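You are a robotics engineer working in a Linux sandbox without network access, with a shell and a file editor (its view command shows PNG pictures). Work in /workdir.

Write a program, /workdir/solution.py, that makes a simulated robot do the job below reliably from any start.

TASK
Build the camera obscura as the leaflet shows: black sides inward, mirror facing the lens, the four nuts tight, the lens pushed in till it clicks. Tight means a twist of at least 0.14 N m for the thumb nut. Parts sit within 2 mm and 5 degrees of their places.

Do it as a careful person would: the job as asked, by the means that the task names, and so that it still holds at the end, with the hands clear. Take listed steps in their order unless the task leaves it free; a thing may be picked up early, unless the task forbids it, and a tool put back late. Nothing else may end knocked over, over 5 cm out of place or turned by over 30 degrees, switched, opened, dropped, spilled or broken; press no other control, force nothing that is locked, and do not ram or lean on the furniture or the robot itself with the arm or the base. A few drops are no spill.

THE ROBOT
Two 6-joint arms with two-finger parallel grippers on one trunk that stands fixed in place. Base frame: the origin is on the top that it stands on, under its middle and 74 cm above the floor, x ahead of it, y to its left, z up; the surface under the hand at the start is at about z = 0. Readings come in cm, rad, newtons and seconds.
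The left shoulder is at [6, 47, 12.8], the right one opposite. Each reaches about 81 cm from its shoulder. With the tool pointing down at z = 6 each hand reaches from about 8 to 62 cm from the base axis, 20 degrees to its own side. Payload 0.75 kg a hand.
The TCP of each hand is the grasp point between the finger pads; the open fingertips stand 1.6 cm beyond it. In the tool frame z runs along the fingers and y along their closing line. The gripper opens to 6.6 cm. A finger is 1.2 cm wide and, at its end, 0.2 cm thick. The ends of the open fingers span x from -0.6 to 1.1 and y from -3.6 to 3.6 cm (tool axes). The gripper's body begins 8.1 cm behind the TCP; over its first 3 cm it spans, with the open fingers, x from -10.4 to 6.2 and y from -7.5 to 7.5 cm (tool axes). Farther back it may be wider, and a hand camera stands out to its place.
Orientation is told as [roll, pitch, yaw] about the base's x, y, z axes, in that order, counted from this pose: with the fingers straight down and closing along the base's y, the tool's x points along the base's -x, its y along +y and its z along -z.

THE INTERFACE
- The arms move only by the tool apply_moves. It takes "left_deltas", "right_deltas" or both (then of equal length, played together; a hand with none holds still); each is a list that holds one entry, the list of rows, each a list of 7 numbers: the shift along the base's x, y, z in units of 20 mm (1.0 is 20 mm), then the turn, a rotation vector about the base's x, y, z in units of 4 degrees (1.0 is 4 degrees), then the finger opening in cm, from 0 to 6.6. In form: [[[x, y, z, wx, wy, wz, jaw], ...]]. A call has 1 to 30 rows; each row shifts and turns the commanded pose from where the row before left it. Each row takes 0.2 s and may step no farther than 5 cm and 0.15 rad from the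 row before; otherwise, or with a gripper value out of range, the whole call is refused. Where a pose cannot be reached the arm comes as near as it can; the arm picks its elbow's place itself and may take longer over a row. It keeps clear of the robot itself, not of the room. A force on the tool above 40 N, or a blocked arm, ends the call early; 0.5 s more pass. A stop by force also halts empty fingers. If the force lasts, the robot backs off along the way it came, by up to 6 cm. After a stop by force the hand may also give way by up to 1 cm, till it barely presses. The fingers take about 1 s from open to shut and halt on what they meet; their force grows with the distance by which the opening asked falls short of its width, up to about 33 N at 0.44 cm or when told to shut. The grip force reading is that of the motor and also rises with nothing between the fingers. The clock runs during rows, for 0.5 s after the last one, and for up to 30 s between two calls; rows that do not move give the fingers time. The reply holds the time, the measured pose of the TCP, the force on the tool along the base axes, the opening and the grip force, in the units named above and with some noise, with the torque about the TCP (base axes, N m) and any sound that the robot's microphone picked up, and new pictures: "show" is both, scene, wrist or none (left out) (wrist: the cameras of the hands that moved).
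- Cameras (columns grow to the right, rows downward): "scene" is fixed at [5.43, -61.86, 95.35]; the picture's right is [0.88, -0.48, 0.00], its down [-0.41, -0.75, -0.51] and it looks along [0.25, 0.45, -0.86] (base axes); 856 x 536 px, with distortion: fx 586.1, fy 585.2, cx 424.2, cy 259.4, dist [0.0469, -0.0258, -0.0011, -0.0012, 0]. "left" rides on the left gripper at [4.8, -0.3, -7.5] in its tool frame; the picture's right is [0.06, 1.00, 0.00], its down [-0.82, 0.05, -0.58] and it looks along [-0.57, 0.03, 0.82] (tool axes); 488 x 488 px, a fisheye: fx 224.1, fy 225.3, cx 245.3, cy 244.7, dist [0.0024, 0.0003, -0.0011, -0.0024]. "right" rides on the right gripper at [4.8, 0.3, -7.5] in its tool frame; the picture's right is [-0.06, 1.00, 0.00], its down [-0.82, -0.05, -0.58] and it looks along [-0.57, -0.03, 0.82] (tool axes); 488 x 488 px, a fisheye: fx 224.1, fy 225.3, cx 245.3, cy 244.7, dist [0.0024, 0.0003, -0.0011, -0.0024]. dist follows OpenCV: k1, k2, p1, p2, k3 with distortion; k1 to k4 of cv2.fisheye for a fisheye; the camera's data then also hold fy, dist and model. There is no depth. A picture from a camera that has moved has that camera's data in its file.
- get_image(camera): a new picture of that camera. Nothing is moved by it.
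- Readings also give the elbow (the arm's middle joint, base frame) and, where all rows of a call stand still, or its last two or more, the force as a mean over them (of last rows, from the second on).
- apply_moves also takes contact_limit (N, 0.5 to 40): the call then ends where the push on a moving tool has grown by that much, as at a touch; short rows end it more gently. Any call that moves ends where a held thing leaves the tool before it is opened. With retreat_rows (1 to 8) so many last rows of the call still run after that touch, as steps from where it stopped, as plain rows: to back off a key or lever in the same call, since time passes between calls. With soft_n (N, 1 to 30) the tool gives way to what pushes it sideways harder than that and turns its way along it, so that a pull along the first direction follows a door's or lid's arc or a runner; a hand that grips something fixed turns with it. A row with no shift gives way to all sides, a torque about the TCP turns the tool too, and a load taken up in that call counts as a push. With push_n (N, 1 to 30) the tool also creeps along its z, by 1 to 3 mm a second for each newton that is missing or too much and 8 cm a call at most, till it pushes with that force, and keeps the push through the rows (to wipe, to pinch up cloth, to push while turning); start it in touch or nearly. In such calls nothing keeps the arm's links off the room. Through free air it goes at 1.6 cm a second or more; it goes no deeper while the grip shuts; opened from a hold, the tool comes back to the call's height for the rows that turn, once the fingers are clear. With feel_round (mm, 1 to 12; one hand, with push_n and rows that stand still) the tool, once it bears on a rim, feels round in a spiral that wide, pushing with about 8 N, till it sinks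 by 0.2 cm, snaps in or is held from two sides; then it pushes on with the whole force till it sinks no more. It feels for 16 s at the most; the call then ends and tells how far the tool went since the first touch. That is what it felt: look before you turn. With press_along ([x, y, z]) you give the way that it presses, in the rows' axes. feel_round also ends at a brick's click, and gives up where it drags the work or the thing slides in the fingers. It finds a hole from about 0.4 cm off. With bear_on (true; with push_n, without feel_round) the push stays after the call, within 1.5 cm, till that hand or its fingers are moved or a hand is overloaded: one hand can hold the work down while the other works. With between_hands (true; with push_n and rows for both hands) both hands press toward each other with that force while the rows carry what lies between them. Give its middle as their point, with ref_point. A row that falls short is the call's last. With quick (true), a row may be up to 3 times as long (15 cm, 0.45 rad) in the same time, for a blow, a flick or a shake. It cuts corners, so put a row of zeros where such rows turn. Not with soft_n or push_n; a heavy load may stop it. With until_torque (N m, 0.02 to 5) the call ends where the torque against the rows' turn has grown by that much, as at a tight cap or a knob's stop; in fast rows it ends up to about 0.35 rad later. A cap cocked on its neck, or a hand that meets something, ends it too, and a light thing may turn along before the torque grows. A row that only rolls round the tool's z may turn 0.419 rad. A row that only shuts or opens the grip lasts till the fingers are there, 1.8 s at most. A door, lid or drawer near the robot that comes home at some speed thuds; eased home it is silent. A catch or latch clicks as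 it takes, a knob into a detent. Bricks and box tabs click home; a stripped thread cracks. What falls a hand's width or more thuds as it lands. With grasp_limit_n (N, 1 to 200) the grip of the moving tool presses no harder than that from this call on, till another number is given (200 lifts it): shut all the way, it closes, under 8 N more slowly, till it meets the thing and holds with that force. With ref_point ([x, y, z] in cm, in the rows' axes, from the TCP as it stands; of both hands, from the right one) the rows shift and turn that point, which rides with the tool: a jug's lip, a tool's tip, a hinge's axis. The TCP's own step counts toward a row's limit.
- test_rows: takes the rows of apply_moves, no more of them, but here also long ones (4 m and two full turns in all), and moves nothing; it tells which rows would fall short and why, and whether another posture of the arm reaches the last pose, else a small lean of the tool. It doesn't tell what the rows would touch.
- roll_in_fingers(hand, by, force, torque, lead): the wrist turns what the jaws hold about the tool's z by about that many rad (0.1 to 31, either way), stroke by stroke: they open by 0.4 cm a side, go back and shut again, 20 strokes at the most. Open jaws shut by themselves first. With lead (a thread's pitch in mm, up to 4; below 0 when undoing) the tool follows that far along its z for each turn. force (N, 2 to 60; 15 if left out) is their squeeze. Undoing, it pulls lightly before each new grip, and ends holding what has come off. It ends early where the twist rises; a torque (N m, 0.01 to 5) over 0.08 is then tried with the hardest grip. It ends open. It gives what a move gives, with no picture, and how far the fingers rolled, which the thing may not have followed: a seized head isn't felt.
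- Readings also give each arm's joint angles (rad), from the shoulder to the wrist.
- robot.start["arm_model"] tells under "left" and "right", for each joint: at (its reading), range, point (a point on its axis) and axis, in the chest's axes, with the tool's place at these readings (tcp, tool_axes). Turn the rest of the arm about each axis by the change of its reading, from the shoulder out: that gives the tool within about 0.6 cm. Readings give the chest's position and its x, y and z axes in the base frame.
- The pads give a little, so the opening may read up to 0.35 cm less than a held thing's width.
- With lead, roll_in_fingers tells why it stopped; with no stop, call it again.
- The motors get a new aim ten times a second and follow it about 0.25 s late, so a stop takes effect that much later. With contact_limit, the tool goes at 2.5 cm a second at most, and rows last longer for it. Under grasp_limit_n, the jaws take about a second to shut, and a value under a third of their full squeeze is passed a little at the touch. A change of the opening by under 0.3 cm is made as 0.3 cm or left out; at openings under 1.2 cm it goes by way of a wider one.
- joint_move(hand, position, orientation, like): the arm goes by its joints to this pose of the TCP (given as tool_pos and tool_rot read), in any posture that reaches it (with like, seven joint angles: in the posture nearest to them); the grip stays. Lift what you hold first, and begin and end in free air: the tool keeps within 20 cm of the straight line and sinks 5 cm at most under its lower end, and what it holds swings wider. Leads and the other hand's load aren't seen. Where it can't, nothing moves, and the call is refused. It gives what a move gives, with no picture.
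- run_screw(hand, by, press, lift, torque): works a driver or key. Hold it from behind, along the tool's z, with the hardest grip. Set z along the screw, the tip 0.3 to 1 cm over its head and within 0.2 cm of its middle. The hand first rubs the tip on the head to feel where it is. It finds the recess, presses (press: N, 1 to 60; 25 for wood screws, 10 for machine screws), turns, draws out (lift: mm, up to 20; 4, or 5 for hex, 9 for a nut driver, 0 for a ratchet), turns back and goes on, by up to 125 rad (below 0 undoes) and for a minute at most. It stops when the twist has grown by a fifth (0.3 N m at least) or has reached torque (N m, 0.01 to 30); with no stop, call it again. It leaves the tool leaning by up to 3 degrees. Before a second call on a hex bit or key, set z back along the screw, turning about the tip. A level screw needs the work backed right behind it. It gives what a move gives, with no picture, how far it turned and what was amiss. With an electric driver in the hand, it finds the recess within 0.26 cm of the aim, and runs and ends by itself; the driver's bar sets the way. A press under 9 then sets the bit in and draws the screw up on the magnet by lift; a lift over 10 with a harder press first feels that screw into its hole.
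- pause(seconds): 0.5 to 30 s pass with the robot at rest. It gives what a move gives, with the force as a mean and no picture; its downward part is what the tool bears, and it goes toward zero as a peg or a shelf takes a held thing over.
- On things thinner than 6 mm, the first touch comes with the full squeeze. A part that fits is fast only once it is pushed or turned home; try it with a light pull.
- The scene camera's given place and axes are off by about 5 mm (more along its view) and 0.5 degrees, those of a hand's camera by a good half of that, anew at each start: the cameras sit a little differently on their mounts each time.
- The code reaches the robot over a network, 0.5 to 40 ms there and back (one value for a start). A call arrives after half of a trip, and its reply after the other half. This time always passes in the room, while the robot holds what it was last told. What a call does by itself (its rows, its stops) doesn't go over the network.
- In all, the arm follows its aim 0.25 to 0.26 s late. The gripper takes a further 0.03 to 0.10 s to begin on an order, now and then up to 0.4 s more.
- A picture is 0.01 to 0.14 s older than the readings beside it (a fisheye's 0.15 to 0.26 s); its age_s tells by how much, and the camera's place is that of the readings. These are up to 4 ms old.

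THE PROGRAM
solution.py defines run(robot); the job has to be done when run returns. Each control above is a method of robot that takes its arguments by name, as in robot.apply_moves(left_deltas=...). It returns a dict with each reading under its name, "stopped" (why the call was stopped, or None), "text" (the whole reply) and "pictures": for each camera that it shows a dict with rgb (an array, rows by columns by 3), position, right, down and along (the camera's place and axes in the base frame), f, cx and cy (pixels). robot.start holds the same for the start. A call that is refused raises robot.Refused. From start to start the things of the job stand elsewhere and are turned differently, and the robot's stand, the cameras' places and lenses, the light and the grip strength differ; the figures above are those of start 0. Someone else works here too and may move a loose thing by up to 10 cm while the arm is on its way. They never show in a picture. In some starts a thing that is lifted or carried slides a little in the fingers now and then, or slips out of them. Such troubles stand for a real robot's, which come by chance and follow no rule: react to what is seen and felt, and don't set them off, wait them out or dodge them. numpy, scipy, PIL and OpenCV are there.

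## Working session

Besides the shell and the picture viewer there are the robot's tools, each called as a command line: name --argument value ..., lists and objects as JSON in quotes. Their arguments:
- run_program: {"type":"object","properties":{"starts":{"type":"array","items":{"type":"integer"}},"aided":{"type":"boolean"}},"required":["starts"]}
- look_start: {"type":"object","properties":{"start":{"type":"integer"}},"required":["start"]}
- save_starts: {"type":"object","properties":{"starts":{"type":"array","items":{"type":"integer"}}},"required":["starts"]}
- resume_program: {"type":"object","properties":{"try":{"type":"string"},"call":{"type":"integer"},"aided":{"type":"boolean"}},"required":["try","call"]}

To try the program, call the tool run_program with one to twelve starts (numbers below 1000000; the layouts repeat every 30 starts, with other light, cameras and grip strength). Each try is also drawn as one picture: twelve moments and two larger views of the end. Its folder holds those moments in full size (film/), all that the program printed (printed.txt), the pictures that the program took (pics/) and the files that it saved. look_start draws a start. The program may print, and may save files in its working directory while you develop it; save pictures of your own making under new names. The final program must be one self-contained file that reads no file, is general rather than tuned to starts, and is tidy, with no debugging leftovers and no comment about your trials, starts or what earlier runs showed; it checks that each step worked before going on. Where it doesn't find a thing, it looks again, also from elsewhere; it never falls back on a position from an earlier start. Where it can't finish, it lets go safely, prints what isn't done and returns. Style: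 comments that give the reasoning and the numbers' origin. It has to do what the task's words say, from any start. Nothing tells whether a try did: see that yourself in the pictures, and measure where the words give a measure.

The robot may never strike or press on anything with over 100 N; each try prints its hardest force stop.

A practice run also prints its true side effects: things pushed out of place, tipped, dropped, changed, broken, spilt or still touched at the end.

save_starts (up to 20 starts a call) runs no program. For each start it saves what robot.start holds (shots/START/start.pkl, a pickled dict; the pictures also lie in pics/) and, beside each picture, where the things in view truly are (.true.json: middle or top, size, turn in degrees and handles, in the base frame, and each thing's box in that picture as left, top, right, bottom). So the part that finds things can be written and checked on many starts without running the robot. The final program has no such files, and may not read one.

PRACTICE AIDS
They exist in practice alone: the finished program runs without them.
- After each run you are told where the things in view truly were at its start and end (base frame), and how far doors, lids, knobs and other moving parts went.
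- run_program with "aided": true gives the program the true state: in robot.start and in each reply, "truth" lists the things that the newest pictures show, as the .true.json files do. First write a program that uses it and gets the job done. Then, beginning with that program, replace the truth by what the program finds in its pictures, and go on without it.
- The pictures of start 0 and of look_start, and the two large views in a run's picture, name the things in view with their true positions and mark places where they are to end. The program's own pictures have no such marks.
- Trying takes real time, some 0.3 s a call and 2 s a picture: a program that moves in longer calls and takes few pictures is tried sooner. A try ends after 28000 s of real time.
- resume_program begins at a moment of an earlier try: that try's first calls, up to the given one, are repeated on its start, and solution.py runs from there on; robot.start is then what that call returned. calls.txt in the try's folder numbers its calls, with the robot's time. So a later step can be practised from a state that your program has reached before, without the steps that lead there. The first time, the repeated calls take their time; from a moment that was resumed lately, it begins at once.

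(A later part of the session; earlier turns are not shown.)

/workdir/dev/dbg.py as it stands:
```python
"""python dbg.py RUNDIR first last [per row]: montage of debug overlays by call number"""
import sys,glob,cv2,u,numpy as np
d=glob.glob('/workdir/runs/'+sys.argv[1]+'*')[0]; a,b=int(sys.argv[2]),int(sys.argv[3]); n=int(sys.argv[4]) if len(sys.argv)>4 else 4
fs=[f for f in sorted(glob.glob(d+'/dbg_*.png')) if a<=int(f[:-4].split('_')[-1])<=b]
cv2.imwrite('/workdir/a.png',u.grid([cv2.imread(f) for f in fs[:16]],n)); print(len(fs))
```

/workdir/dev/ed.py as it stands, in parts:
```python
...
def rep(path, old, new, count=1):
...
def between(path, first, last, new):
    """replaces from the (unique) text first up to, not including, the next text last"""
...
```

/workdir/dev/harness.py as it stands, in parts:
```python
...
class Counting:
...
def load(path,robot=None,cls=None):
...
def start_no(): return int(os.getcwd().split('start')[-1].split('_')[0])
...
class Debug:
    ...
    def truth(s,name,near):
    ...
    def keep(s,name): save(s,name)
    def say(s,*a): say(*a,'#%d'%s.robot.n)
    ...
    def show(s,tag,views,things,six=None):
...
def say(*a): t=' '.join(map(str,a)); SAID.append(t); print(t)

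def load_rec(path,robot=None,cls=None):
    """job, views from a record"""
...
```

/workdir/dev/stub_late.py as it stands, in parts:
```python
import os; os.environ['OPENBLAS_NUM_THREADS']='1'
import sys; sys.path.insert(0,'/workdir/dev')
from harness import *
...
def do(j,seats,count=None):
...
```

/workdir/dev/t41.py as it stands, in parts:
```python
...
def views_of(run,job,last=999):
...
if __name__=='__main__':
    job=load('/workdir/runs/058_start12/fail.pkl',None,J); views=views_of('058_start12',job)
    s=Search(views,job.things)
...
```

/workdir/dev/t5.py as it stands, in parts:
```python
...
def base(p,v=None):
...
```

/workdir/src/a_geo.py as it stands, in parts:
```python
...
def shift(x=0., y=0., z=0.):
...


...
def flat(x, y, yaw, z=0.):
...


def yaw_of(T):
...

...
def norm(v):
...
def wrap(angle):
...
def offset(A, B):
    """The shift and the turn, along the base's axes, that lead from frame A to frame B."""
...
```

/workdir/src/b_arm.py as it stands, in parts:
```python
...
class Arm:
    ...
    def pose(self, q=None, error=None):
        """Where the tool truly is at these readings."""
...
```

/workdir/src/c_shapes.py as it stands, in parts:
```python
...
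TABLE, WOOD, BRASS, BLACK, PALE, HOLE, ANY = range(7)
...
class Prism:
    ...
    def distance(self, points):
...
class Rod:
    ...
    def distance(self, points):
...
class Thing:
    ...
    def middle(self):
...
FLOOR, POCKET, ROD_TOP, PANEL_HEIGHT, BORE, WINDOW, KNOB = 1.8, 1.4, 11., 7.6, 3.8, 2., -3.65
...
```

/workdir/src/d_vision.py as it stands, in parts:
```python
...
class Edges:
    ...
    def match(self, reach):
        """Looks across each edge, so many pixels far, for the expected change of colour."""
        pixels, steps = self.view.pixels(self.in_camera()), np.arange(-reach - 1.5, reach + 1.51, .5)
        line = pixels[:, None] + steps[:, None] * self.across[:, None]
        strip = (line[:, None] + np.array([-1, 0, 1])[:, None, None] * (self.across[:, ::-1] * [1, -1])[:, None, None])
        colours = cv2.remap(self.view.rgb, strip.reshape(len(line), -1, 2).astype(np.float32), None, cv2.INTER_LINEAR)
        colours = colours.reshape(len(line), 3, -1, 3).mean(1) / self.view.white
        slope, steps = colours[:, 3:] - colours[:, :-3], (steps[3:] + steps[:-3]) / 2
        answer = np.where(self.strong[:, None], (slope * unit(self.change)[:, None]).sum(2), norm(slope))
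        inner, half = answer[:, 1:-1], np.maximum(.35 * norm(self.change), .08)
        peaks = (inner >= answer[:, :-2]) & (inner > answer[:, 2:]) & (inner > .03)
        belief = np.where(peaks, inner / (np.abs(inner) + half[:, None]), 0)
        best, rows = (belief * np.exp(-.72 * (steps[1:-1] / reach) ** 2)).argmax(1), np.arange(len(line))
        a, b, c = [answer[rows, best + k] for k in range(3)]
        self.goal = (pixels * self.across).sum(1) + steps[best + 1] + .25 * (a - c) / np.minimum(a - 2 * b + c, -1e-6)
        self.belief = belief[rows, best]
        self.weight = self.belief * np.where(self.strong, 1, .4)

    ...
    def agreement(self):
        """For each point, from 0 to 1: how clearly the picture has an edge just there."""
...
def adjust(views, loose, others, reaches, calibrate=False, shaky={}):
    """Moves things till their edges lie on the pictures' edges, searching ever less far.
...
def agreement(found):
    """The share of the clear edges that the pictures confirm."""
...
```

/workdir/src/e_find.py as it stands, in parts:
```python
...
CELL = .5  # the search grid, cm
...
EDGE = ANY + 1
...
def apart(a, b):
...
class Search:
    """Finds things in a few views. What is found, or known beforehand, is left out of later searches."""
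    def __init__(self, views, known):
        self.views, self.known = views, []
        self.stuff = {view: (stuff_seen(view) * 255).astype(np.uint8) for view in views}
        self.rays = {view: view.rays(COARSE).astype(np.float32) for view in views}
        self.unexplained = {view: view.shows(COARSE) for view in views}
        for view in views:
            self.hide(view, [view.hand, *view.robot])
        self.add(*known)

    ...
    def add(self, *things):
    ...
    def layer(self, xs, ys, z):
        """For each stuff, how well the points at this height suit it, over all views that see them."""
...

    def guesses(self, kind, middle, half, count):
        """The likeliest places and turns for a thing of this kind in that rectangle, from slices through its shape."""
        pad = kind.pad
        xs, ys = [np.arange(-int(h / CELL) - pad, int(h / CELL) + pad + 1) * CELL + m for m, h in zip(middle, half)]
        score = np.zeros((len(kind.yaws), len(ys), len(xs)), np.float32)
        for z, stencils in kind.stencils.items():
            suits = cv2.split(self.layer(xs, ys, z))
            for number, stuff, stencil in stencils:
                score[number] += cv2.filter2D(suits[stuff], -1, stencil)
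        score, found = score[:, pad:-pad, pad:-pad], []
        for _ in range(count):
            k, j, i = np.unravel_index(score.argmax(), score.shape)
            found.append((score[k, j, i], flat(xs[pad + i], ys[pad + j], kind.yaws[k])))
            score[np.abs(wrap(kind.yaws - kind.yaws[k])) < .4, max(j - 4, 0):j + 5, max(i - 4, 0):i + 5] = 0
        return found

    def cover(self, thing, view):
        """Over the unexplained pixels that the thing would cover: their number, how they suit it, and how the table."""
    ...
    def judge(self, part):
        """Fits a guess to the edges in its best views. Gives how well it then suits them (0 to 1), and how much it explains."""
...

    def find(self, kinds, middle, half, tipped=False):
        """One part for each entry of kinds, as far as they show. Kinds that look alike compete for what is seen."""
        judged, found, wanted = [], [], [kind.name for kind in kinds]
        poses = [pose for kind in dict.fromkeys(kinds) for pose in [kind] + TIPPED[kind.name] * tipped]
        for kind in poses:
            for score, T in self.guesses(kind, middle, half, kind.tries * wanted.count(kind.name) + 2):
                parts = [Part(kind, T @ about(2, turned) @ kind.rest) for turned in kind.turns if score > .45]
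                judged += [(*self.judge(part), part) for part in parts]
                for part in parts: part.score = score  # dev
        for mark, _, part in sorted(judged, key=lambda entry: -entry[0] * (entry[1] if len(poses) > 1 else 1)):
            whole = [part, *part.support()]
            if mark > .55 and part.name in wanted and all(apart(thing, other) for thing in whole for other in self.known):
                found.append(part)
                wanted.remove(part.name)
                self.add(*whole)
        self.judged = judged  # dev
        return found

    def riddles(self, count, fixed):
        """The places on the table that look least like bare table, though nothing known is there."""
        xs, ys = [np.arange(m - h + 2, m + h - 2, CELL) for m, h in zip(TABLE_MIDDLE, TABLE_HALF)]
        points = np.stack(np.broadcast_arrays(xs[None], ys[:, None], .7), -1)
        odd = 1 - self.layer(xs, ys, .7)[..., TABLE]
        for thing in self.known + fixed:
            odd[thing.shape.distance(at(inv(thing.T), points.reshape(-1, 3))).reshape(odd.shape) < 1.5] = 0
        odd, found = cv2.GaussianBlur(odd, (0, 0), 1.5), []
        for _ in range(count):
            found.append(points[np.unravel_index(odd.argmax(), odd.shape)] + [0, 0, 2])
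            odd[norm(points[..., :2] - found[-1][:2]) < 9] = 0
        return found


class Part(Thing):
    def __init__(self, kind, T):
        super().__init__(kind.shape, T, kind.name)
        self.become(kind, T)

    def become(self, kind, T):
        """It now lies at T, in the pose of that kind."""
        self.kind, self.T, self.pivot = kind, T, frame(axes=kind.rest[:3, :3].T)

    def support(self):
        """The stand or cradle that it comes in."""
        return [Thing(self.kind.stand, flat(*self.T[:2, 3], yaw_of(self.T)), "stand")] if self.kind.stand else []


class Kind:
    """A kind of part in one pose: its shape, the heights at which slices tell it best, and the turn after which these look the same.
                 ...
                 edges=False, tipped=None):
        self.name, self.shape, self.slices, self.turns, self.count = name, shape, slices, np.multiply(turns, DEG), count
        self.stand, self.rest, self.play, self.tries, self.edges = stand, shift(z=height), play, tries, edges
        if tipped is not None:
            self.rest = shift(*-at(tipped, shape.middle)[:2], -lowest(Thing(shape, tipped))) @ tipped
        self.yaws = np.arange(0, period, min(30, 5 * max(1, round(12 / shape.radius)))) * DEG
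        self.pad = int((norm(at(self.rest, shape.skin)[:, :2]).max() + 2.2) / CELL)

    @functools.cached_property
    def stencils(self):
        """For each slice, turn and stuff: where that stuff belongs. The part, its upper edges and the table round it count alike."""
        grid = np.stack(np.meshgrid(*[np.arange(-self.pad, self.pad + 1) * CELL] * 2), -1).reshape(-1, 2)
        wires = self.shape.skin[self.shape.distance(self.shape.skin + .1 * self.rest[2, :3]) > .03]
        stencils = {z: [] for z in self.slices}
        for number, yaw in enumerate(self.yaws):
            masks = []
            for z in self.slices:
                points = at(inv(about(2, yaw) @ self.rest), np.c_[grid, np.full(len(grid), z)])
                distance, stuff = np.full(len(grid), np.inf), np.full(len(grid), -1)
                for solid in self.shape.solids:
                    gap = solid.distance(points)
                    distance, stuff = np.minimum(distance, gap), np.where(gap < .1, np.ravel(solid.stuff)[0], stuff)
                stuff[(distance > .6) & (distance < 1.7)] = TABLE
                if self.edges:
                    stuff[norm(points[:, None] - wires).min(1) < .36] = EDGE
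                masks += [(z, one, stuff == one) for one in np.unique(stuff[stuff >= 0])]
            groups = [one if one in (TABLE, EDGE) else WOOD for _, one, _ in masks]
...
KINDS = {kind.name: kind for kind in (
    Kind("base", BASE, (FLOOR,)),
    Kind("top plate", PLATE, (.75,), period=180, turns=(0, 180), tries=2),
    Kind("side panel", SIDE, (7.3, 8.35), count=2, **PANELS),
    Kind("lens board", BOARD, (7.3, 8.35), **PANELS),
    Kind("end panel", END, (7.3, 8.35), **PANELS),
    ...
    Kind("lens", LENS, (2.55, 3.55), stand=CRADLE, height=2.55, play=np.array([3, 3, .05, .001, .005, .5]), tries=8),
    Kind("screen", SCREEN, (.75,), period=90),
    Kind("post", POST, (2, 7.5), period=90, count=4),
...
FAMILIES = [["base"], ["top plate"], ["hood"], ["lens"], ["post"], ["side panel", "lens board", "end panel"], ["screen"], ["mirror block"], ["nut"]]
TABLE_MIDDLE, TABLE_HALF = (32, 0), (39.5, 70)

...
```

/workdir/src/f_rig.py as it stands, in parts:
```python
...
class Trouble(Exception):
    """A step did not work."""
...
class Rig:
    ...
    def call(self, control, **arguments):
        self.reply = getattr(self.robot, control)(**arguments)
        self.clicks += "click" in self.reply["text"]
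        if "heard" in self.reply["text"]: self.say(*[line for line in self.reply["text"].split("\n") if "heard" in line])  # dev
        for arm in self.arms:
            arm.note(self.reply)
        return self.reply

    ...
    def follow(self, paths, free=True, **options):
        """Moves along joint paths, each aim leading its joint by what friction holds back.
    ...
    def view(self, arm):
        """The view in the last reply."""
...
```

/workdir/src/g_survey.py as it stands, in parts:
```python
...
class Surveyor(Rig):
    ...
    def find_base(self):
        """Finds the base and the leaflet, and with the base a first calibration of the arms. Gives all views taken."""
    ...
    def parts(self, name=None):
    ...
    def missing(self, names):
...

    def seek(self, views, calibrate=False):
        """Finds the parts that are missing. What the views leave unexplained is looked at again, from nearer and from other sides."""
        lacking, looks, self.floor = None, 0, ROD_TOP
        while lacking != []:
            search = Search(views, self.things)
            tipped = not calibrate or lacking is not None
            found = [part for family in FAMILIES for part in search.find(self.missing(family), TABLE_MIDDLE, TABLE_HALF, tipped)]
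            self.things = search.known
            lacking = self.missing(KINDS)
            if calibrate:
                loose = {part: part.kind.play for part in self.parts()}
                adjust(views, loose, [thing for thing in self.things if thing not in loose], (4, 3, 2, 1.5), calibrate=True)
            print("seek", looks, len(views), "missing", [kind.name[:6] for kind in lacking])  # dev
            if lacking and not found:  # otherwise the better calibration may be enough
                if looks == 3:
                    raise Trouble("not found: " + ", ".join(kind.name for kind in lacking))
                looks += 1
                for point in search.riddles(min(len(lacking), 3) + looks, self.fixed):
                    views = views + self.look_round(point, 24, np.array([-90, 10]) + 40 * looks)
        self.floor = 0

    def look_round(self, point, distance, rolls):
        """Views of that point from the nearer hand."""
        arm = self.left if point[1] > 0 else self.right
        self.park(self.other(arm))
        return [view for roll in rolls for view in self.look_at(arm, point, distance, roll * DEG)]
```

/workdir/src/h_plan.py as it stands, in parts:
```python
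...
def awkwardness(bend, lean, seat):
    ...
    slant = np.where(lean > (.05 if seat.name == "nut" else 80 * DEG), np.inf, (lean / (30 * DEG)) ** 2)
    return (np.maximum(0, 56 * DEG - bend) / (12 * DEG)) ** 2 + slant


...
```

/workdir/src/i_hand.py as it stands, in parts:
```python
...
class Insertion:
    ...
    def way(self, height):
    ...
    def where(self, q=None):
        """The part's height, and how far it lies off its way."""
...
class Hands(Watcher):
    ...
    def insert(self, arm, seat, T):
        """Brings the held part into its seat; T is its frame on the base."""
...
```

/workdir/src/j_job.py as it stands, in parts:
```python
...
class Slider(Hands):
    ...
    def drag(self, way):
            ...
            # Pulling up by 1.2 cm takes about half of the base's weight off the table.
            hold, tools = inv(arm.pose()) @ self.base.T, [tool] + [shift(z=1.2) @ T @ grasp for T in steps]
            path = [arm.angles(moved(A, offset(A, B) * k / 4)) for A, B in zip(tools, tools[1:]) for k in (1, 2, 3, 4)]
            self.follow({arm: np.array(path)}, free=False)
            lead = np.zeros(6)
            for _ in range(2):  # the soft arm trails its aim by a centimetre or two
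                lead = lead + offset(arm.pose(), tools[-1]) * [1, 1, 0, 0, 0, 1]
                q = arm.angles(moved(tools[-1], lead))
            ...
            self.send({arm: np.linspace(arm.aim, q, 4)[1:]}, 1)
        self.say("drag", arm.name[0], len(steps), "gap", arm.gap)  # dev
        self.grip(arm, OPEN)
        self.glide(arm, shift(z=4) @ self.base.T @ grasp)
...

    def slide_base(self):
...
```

View /workdir/a.png

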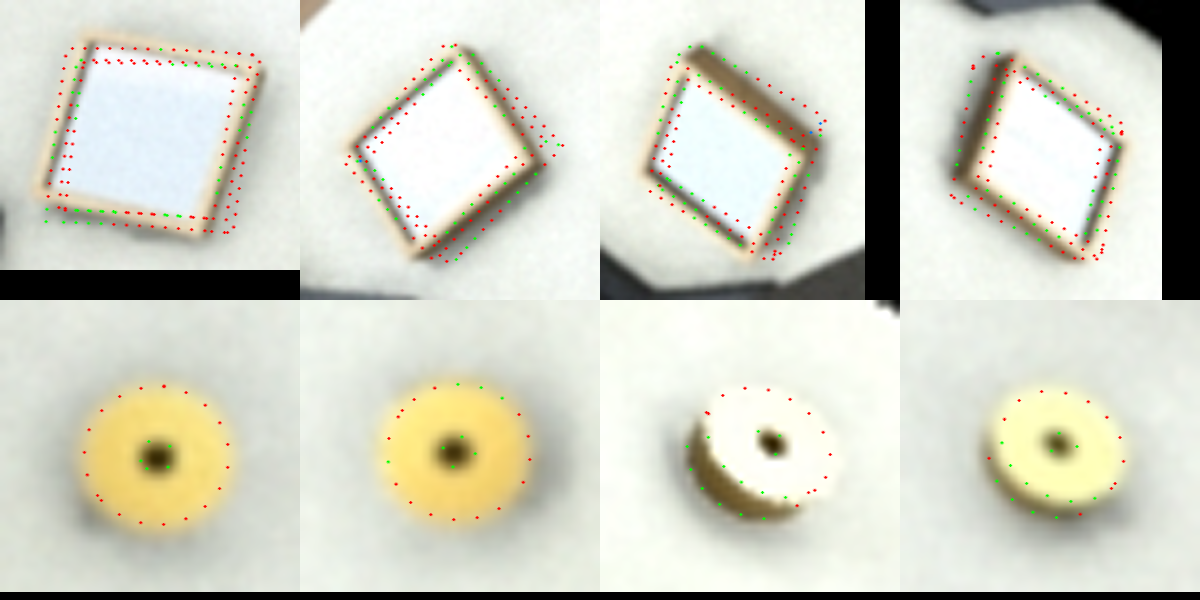

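```bash
cd /workdir; cat > /tmp/p2.py <<'E'
import sys; sys.path.insert(0,'/workdir/dev')
from ed import *
rep('src/d_vision.py','''        colours = colours.reshape(len(line), 3, -1, 3).mean(1) / self.view.white
''','''        glare = colours[..., 0].max(1) > 245  # there a top face may be as bright as the table, or brighter
        colours = colours.reshape(len(line), 3, -1, 3).mean(1) / self.view.white
''')
rep('src/d_vision.py','''        inner, half = answer[:, 1:-1], np.maximum(.35 * norm(self.change), .08)
''','''        answer = np.where(glare[:, None], np.maximum(answer, .7 * norm(slope)), answer)
        inner, half = answer[:, 1:-1], np.maximum(np.where(glare, .15, .35) * norm(self.change), .08)
''')
rep('src/e_find.py','''    def guesses(self, kind, middle, half, count):''','''    @functools.cached_property
    def floor(self):
        """Where the table has ended, on a grid of whole centimetres: no part hides it over a disc 13 cm wide."""
        odd = (self.layer(*[np.arange(-100., 101)] * 2, 0)[..., TABLE] < .45).astype(np.uint8)
        disc = functools.partial(cv2.getStructuringElement, cv2.MORPH_ELLIPSE)
        return cv2.dilate(cv2.erode(odd, disc((13, 13))), disc((19, 19)))

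    def off_table(self, xs, ys):
        return self.floor[np.ix_(*[np.clip(np.round(values).astype(int) + 100, 0, 200) for values in (ys, xs)])] > 0

    def guesses(self, kind, middle, half, count):''')
rep('src/e_find.py','''        score, found = score[:, pad:-pad, pad:-pad], []
''','''        score, found = (score * (kind.name not in SMALL or ~self.off_table(xs, ys)))[:, pad:-pad, pad:-pad], []
''')
rep('src/e_find.py','''TABLE_MIDDLE, TABLE_HALF =''','''SMALL = list(KINDS)[1:]
TABLE_MIDDLE, TABLE_HALF =''')
rep('src/e_find.py','''    def find(self, kinds, middle, half, tipped=False):
        """One part for each entry of kinds, as far as they show. Kinds that look alike compete for what is seen."""''','''    def find(self, kinds, tipped, least):
        """One part for each entry of kinds, as far as they earn at least that mark. Kinds that look alike compete for what is seen."""''')
rep('src/e_find.py','self.guesses(kind, middle, half, kind.tries','self.guesses(kind, TABLE_MIDDLE, TABLE_HALF, kind.tries')
rep('src/e_find.py','''            if mark > .55 and part.name in wanted and all(apart(thing, other) for thing in whole for other in self.known):
                found.append(part)
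                wanted.remove(part.name)
                self.add(*whole)
''','''            if part.name in wanted and all(apart(thing, other) for thing in whole for other in self.known):
                if mark > least:
                    found.append(part)
                    wanted.remove(part.name)
                    self.add(*whole)
                else:
                    self.doubts.append((mark, part))
''')
rep('src/e_find.py','self.views, self.known = views, []','self.views, self.known, self.doubts = views, [], []')
between('src/e_find.py','    def riddles(self, count, fixed):','class Part(Thing)','''    def riddles(self, kinds, fixed, visited):
        """Places that are worth a closer look: the best doubtful guesses for these kinds, and those that look least like bare table."""
        xs, ys = [np.arange(m - h + 2, m + h - 2, CELL) for m, h in zip(TABLE_MIDDLE, TABLE_HALF)]
        points = np.stack(np.broadcast_arrays(xs[None], ys[:, None], .7), -1)
        odd = (1 - self.layer(xs, ys, .7)[..., TABLE]) * ~self.off_table(xs, ys)
        for thing in self.known + fixed:
            odd[thing.shape.distance(at(inv(thing.T), points.reshape(-1, 3))).reshape(odd.shape) < 1.5] = 0
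        names = {kind.name for kind in kinds}
        odd, found = cv2.GaussianBlur(odd, (0, 0), 1.5), []
        for mark, part in self.doubts:
            odd += mark * (part.name in names) * (norm(points[..., :2] - part.middle[:2]) < .5)
        for _ in range(min(len(kinds), 3) + 1):
            for point in visited + found:
                odd[norm(points[..., :2] - point[:2]) < 7] = 0
            found.append(points[np.unravel_index(odd.argmax(), odd.shape)] + [0, 0, 2])
        return found


''')
between('src/g_survey.py','    def seek(self, views','    def look_round','''    def seek(self, views, calibrate=False):
        """Finds the parts that are missing. What the views leave unexplained is looked at again, from nearer and from other
        sides, and after each round of looks a poorer likeness will do."""
        lacking, looks, visited, self.floor = None, 0, [], ROD_TOP
        while lacking != []:
            search = Search(views, self.things)
            tipped = not calibrate or lacking is not None
            found = [part for family in FAMILIES for part in search.find(self.missing(family), tipped, .55 - .05 * looks)]
            self.things = search.known
            lacking = self.missing(KINDS)
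            if calibrate:
                loose = {part: part.kind.play for part in self.parts()}
                adjust(views, loose, [thing for thing in self.things if thing not in loose], (4, 3, 2, 1.5), calibrate=True)
            print("seek", looks, len(views), "missing", [kind.name[:6] for kind in lacking], [(p.name, p.middle.round(), p.marks) for p in found if looks])  # dev
            if lacking and not found:  # otherwise the better calibration may be enough
                if looks == 4:
                    raise Trouble("not found: " + ", ".join(kind.name for kind in lacking))
                looks += 1
                for point in search.riddles(lacking, self.fixed, visited):
                    views = views + self.look_round(point, 22, np.array([-90, 10]) + 40 * looks)
                    visited.append(point)
        self.floor = 0

''')
E
python /tmp/p2.py; cd dev; cat >> t41.py <<'E'
    s=Search(views[:31],job.things); t=time.time()
    print([(p.name,p.middle.round(),p.marks) for f in (['screen'],['nut']) for p in s.find(job.missing(f),True,.55)],time.time()-t)
    print(s.riddles(job.missing(KINDS),job.fixed,[]))
    cv2.imwrite('/workdir/b.png',cv2.resize(np.hstack([s.floor*255,(s.layer(*[np.arange(-100.,101)]*2,0)[...,0]*255).astype(np.uint8)]),None,fx=2,fy=2))
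E
python t41.py;  rm -f ../s.png ../n.png
```

```text
screen [(0.65, array([42., 60.])), (0.65, array([44., 60.])), (0.65, array([40., 60.])), (0.65, array([41., 58.])), (0.65, array([47., 60.])), (0.65, array([37., 60.])), (0.65, array([44., 58.])), (0.65, array([38., 58.]))]
0.6446256 (np.float64(0.3066513233847217), np.float64(-409.752547007098)) (np.float64(0.312823721220901), np.float64(0.29430652771236304)) [ -1.71 -32.42]
[(17, array([204.,  73., 166.])), (5, array([159.,  40., 151.])), (58, array([141.,  39., 125.])), (15, array([123.,  34., 112.]))]
nut [(0.76, array([  8., -10.])), (0.59, array([28., 20.])), (0.59, array([ 48., -36.])), (0.59, array([44., 17.])), (0.57, array([39., 29.])), (0.57, array([45., 24.])), (0.57, array([22., 42.])), (0.57, array([37.,  1.]))]
0.7697026 (np.float64(0.6365948851389325), np.float64(15.391372554617774)) (np.float64(0.6849558841461603), np.float64(0.5398728871244769)) [ 8.09 -9.88]
[(56, array([31., 28.,  2.])), (58, array([27., 25.,  1.])), (24, array([25.,  3., 22.])), (26, array([21.,  4., 17.]))]
[('nut', array([44., 17.,  1.])), ('nut', array([ 47., -36.,   1.])), ('nut', array([28., 20.,  1.]))]
[] 1.5146148204803467
[array([ 8.5, -9.5,  2.7]), array([27.5, 67.5,  2.7]), array([-1. , 67.5,  2.7])]
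```

View /workdir/b.png

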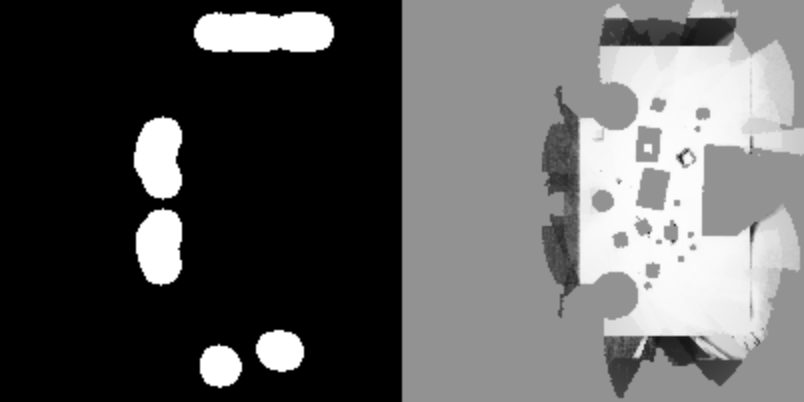

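```bash
cd /workdir; cat > /tmp/p3.py <<'E'
import sys; sys.path.insert(0,'/workdir/dev')
from ed import *
between('src/e_find.py','''    @functools.cached_property
    def floor(self):''','    def guesses(self','''    @functools.cached_property
    def table(self):
        """The middle and the half sizes of the table, whose two ends lie otherwise from start to start."""
        ys = np.arange(50., 80)
        ends = [side * ys[np.argmax(np.r_[np.median(self.layer(np.arange(15., 50), side * ys, 0)[..., TABLE], 1)[:-1] < .5, True])] for side in (1, -1)]
        return (TABLE_MIDDLE, np.mean(ends)), (TABLE_HALF, np.ptp(ends) / 2 - 2)

''')
rep('src/e_find.py','''(score * (kind.name not in SMALL or ~self.off_table(xs, ys)))[:, pad''','score[:, pad')
rep('src/e_find.py','''SMALL = list(KINDS)[1:]
TABLE_MIDDLE, TABLE_HALF = (32, 0), (39.5, 70)''','''TABLE_MIDDLE, TABLE_HALF = 32, 39.5  # along x, from its near edge to the wall''')
rep('src/e_find.py','self.guesses(kind, TABLE_MIDDLE, TABLE_HALF, kind.tries','self.guesses(kind, *self.table, kind.tries')
rep('src/e_find.py','in zip(TABLE_MIDDLE, TABLE_HALF)]','in zip(*self.table)]')
rep('src/e_find.py','''(1 - self.layer(xs, ys, .7)[..., TABLE]) * ~self.off_table(xs, ys)''','''self.layer(xs, ys, .7) @ (np.eye(EDGE + 1)[EDGE] - np.eye(EDGE + 1)[TABLE]) + 1''')
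rep('src/e_find.py','''Kind("screen", SCREEN, (.75,), period=90)''','''Kind("screen", SCREEN, (.75, 1.35), period=90, edges=True)''')
E
python /tmp/p3.py; cd dev; python - <<'E'
from t41 import *
job=load('/workdir/runs/058_start12/fail.pkl',None,J); views=views_of('058_start12',job)
s=Search(views[:31],job.things); print(s.table)
k=KINDS['screen']; print([(round(float(a),2),T[:2,3].round()) for a,T in s.guesses(k,*s.table,4)])
print([(p.name,p.middle.round(),p.marks) for f in (['screen'],['nut']) for p in s.find(job.missing(f),True,.55)], [(round(m,2),p.name,p.middle.round()) for m,p in s.doubts][:8])
print(s.riddles(job.missing(KINDS),job.fixed,[]))
s=Search(views,job.things)
g=s.guesses(k,(-2,-33),(3,3),1)[0]; p=Part(k,g[1]); s.judge(p); T=p.T
for v in sorted(views,key=lambda v:-s.cover(p,v)[0])[:5]:
    p.T=T; e=adjust([v],{p:NEARBY},[],CLOSE); print(v.n,agreement(e),offset(T,p.T))
E
```

```text
((32, np.float64(-5.0)), (39.5, np.float64(71.0)))
[(0.69, array([ -2., -32.])), (0.66, array([ -2., -32.])), (0.64, array([ -2., -32.])), (0.55, array([ -2., -30.]))]
[] [(np.float64(0.48), 'screen', array([ -2., -33.,   1.])), (np.float64(0.46), 'screen', array([ -2., -33.,   1.])), (np.float64(0.3), 'screen', array([ -2., -32.,   1.])), (np.float64(0.28), 'screen', array([ -1., -33.,   1.])), (np.float64(0.25), 'screen', array([ -2., -31.,   1.])), (np.float64(0.24), 'screen', array([ -2., -31.,   1.])), (np.float64(0.34), 'nut', array([  9., -10.,   1.])), (np.float64(0.37), 'nut', array([  8., -10.,   1.]))]
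[array([ 8.5, -9.5,  2.7]), array([ -2. , -32.5,   2.7]), array([ -5.5, -74. ,   2.7])]
17 0.47989712571550575 [ 0.19 -0.03  0.04  0.    0.    0.  ]
5 0.6203401537430521 [-0.03 -0.14  0.01 -0.    0.    0.  ]
58 0.5622148266085752 [-0.08 -0.1  -0.   -0.   -0.    0.  ]
15 0.6419344019373676 [ 0.01  0.09 -0.    0.    0.    0.  ]
27 0.7355281768399355 [-0.07  0.27 -0.01 -0.   -0.    0.  ]
```

```bash
cd /workdir/dev; python dbg.py 058_start1 166 179 4; ls ../runs/058_start1/pics | tail -22 | tr '\n' ' '; python - <<'E'
from harness import *
from j_job import *
class J(Job,Debug): pass
for n in ('0166','0179','0181','0187'):
    job,views=load_rec('058_start1/rec_%s*'%n,None,J); arm=job.left
    T=arm.pose()@arm.hold; t=job.truth('board',T[:3,3]); b=job.truth('base',T[:3,3])
    B=flat(*b['centre'][:2],b['yaw']*DEG)
    print(n,'bend %.0f'%((arm.q[2]-STRAIGHT)/DEG),'board believed in base',at(inv(job.base.T),at(T,(0,-.5,3.8))),'true',at(inv(B),t['centre']),t['yaw']-b['yaw'],t['tilt'],'base err',job.base.T[:2,3]-B[:2,3],yaw_of(job.base.T)/DEG-b['yaw'])
E
```

```text
194_right.json 194_right.png 198_left.json 198_left.png 198_right.json 198_right.png 213_left.json 213_left.png 213_right.json 213_right.png 215_left.json 215_left.png 215_right.json 215_right.png 222_left.json 222_left.png 222_right.json 222_right.png 224_left.json 224_left.png 224_right.json 224_right.png 0166 bend 45 board believed in base [-7.73 -0.07 14.32] true [-7.7  -0.03 14.3 ] -90.0 90 base err [-0.28  0.18] -0.022519213059081222
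0179 bend 42 board believed in base [-7.63 -0.21 15.51] true [-7.59 -0.43 15.4 ] -90.0 90 base err [-0.33  0.17] 0.03530277995568232
0181 bend 27 board believed in base [-7.72 -0.37 14.48] true [-7.69 -0.43 14.4 ] -90.0 90 base err [-0.3   0.22] 0.05760044739837966
0187 bend 28 board believed in base [-7.67 -0.2  15.5 ] true [-7.69 -0.43 15.5 ] -90.0 90 base err [-0.31  0.2 ] 0.08890567318582654Traceback (most recent call last):
  File "/workdir/dev/dbg.py", line 5, in <module>
    cv2.imwrite('/workdir/a.png',u.grid([cv2.imread(f) for f in fs[:16]],n)); print(len(fs))
                                 ~~~~~~^^^^^^^^^^^^^^^^^^^^^^^^^^^^^^^^^^^^
  File "/workdir/dev/u.py", line 25, in grid
    return np.vstack([np.hstack(ims[i:i+n]) for i in range(0,len(ims),n)])
           ~~~~~~~~~^^^^^^^^^^^^^^^^^^^^^^^^^^^^^^^^^^^^^^^^^^^^^^^^^^^^^^
    return _nx.concatenate(arrs, 0, dtype=dtype, casting=casting)
           ~~~~~~~~~~~~~~~^^^^^^^^^^^^^^^^^^^^^^^^^^^^^^^^^^^^^^^
ValueError: need at least one array to concatenate
```

View /workdir/a.png

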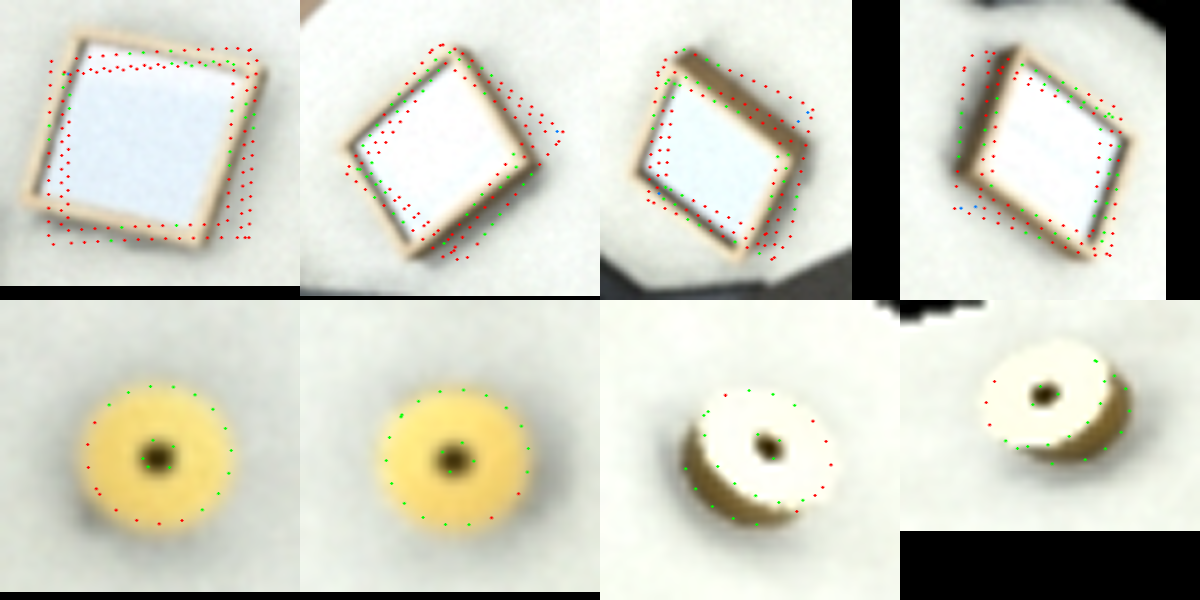

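```bash
cd /workdir/dev; sed -i "s#d=glob.glob('/workdir/runs/'+sys.argv\[1\]+'\*')\[0\]#d=sorted(glob.glob('/workdir/runs/'+sys.argv[1]+'*'),key=len)[0]#" dbg.py; python dbg.py 058_start1 166 179 4
```

```text
8
```

View /workdir/a.png

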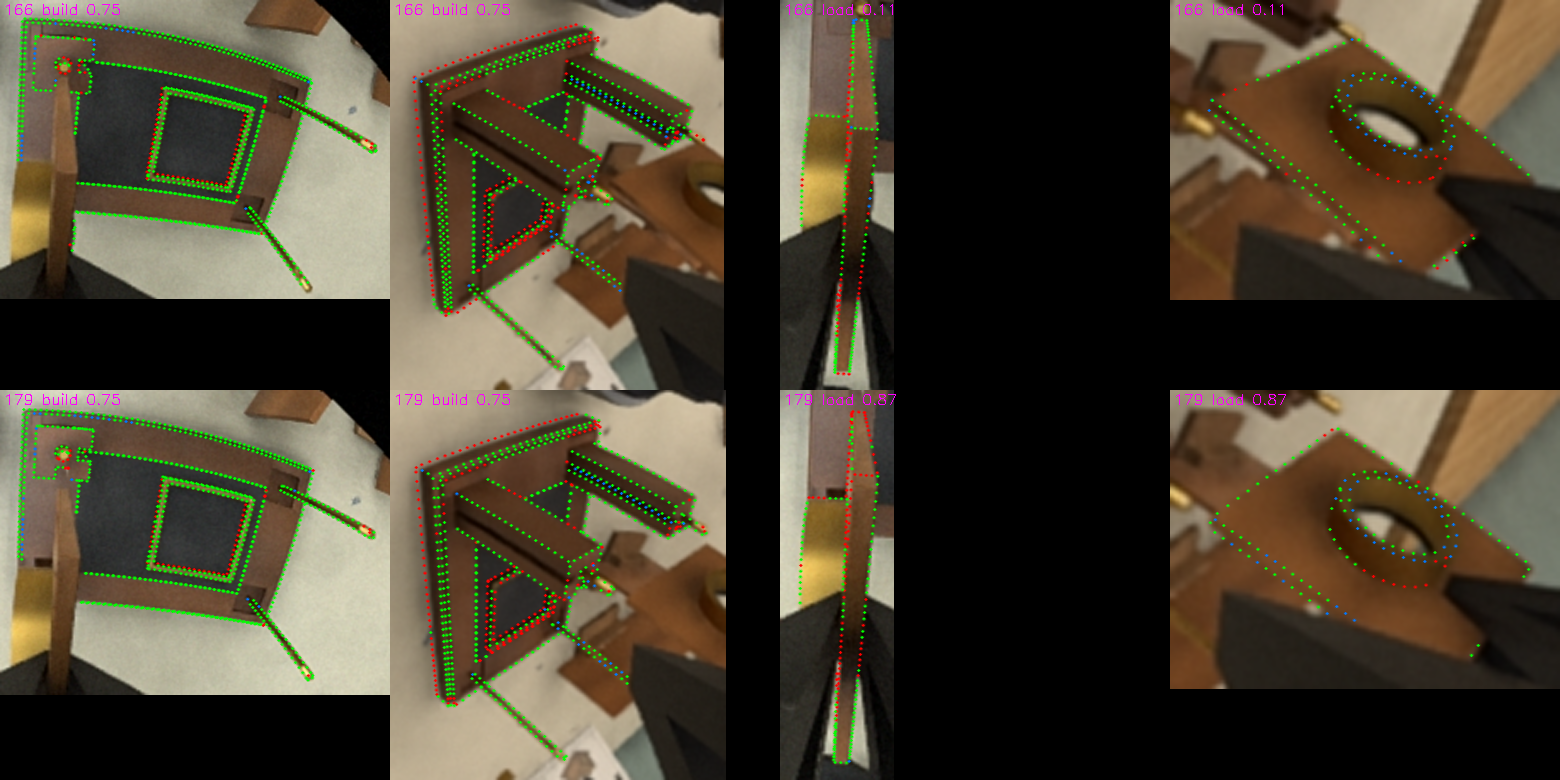

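```bash
cd /workdir; ls -d runs/*/survey.pkl | sed 's/.*\/\([0-9]*\)_start\([0-9]*\).*/\2:\1/' | sort -t: -k1,1n -k2,2nr | awk -F: '!s[$1]++' | tr '\n' ' '; echo; grep -hE "^(lens|side|end |post|top |mirr) [lr]" runs/052*/log.txt runs/058*/log.txt | cut -c1-90
```

```text
0:028 1:058 3:058 4:013 5:011 6:058 8:011 9:013 11:057 13:058 15:012 18:057 21:052 22:058 24:058 26:013 28:011 
mirr r 1 True  0.13 0.08 seen 0.07 h 0.03 #97
post r 1 True  9.06 8.33 seen 8.35 h 0.68 #130
post l 15 True  9.01 8.40 seen 8.39 h 0.61 #163
post r 1 True  9.04 8.19 seen 8.17 h 0.44 #217
mirr r 11 True  0.02 seen 0.05 h 0.05 #44
post l 2 True  9.24 8.60 8.21 seen 8.22 h 0.70 #76
post l 1 True  9.05 8.35 seen 8.34 h 0.50 #107
post l 15 True  8.91 8.28 seen 8.33 h 0.75 #138
post l 30 True  8.75 8.15 seen 8.13 h 0.43 #174
side l 1 True  7.41 6.49 seen 6.49 h -0.02 #206
side l 0 True  7.36 6.59 seen 6.52 h 0.02 #239
end  l 0 True  7.34 6.80 seen 6.72 h -0.05 #268
lens l 17 True  7.43 6.54 seen 6.41 h 0.08 #312
top  r 3 True  1.44 0.90 0.34 seen 0.15 h -0.04 #340
mirr r 13 False  -0.16 seen 0.51 h 0.51 #55
mirr r 13 False  -0.18 seen 0.52 h 0.52 #66
mirr r 1 True  0.03 seen 0.01 h -0.01 #74
post r 2 True  9.15 8.45 seen 8.53 h 0.58 #107
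post l 1 True  9.03 8.07 seen 8.01 h 0.48 #142
post l 16 True  8.86 8.18 seen 8.20 h 0.55 #176
post r 15 True  9.19 8.17 seen 8.17 h 0.49 #231
side l 15 True  7.12 6.48 seen 6.59 h 0.02 #263
side r 13 True  8.00 7.49 6.63 seen 6.55 h -0.04 #306
end  r 46 True  7.40 6.75 seen 6.81 h 0.13 #335
lens l 14 True  7.08 6.29 seen 6.28 h -0.07 #364
mirr l 15 True  0.25 0.17 0.08 -0.09 seen 0.24 h 0.14 #70
post l 0 True  9.01 8.47 seen 8.53 h 0.54 #100
post l 0 True  9.10 8.30 seen 8.33 h 0.51 #139
post l 1 True  9.11 8.33 seen 8.40 h 0.56 #172
post l 0 True  9.15 8.55 seen 8.53 h 0.59 #203
side l 1 True  7.46 6.80 seen 6.83 h -0.09 #233
side l 1 True  7.47 6.75 seen 6.71 h -0.12 #260
end  l 3 False  7.31 6.88 seen 7.04 h 7.04 #281
end  l 11 True  7.51 6.96 6.55 seen 6.55 h -0.12 #299
lens l 3 True  7.29 6.59 seen 6.62 h 0.02 #339
top  l 10 True  1.73 1.08 0.47 seen 0.36 h 0.15 #367
post r 14 True  8.96 8.35 seen 8.36 h 0.42 #113
post l 15 True  9.03 8.25 seen 8.21 h 0.56 #147
lens l 9 False  7.88 7.76 7.72 7.69 7.64 h 7.64 #177
lens l 3 False  7.76 7.64 7.61 h 7.61 #185
lens l 4 False  7.62 7.57 7.59 7.62 h 7.62 #198
post r 1 True  9.59 9.18 8.41 seen 8.46 h 0.41 #64
post l 15 True  8.72 8.08 seen 8.08 h 0.06 #104
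post r 16 True  9.06 8.28 seen 8.30 h 0.53 #158
post r 0 True  9.51 9.56 9.13 8.38 seen 8.40 h 0.50 #212
top  r 4 True  1.57 0.81 0.39 seen 0.16 h 0.06 #238
post l 2 True  8.87 7.94 seen 7.96 h 0.46 #54
post l 15 True  8.47 seen 8.48 h 0.01 #89
lens l 1 True  7.76 6.87 seen 6.85 h 0.04 #118
post r 1 True  8.85 8.21 seen 8.19 h 0.58 #54
post l 0 True  8.97 8.23 seen 8.21 h 0.39 #86
lens l 14 True  7.12 6.49 seen 6.50 h 0.00 #115
lens r 24 True  1.05 0.86 0.51 seen 0.59 h -1.28 #158
post l 1 True  8.78 8.13 seen 8.11 h 0.39 #65
post l 1 True  8.88 8.12 seen 8.15 h 0.43 #97
post l 12 True  8.47 seen 8.37 h 0.41 #129
post l 30 True  8.89 8.27 seen 8.30 h 0.90 #163
post r 1 True  9.04 8.31 seen 8.28 h 0.45 #201
top  r 7 True  1.57 0.87 0.58 seen 0.33 h 0.16 #229
post l 2 True  9.18 8.47 seen 8.55 h 0.69 #54
post l 1 True  9.08 8.55 seen 8.57 h 0.41 #91
lens l 1 True  7.37 6.55 seen 6.59 h 0.01 #122
lens l 53 False  1.04 0.85 0.34 seen 0.54 h 0.54 #158
lens l 51 True  0.80 seen 0.81 h -1.34 #175
```

```bash
cd /workdir; cat > /tmp/p4.py <<'E'
import sys; sys.path.insert(0,'/workdir/dev')
from ed import *
rep('src/h_plan.py','(np.maximum(0, 56 * DEG - bend) / (12 * DEG)) ** 2 + slant','(np.maximum(0, 60 * DEG - bend) / (11 * DEG)) ** 2 + slant')
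rep('src/j_job.py','[shift(z=1.2) @ T @ grasp for T in steps]','[shift(z=self.PULL) @ T @ grasp for T in steps]')
rep('src/j_job.py','''            self.follow({arm: np.array(path)}, free=False)
            lead = np.zeros(6)
            for _ in range(2):  # the soft arm trails its aim by a centimetre or two
''','''            held, lead = self.follow({arm: np.array(path)}, free=False), np.zeros(6)
            for _ in range(2 * held):  # the soft arm trails its aim by a centimetre or two
''')
rep('src/j_job.py','''        self.say("drag", arm.name[0], len(steps), "gap", arm.gap)  # dev
''','''        t = self.truth("base", self.base.middle)  # dev
        self.say("drag", arm.name[0], len(steps), "gap", arm.gap, "want", offset(way[0], steps[-1])[[0, 1, 5]] * [1, 1, 57], "miss", t and np.r_[t["centre"][:2] - steps[-1][:2, 3], wrap(t["yaw"] * DEG - yaw_of(steps[-1])) * 57].round(1))  # dev
''')
rep('src/f_rig.py','''self.clicks += "click" in self.reply["text"]''','''self.clicks += any(sound in self.reply["text"] for sound in ("click", "snap"))''')
E
python /tmp/p4.py; cd src; python -c "import j_job"; cd ..
cat > solution.py <<'E'
import os; os.environ['OPENBLAS_NUM_THREADS']='1'
import sys; sys.path.insert(0,'/workdir/dev')
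from harness import *
from j_job import *
class J(Job,Debug): pass
@quiet
def run(robot):
    j=J(Counting(robot)); j.seek(j.find_base(),calibrate=True); j.built=[j.base]; j.keep('survey')
    J.PULL=(-.1,.5,1.2)[start_no()%3]; say('pull',J.PULL)
    j.slide_base()
E
cp solution.py dev/stub_survey.py
```

```text
(no output)
```

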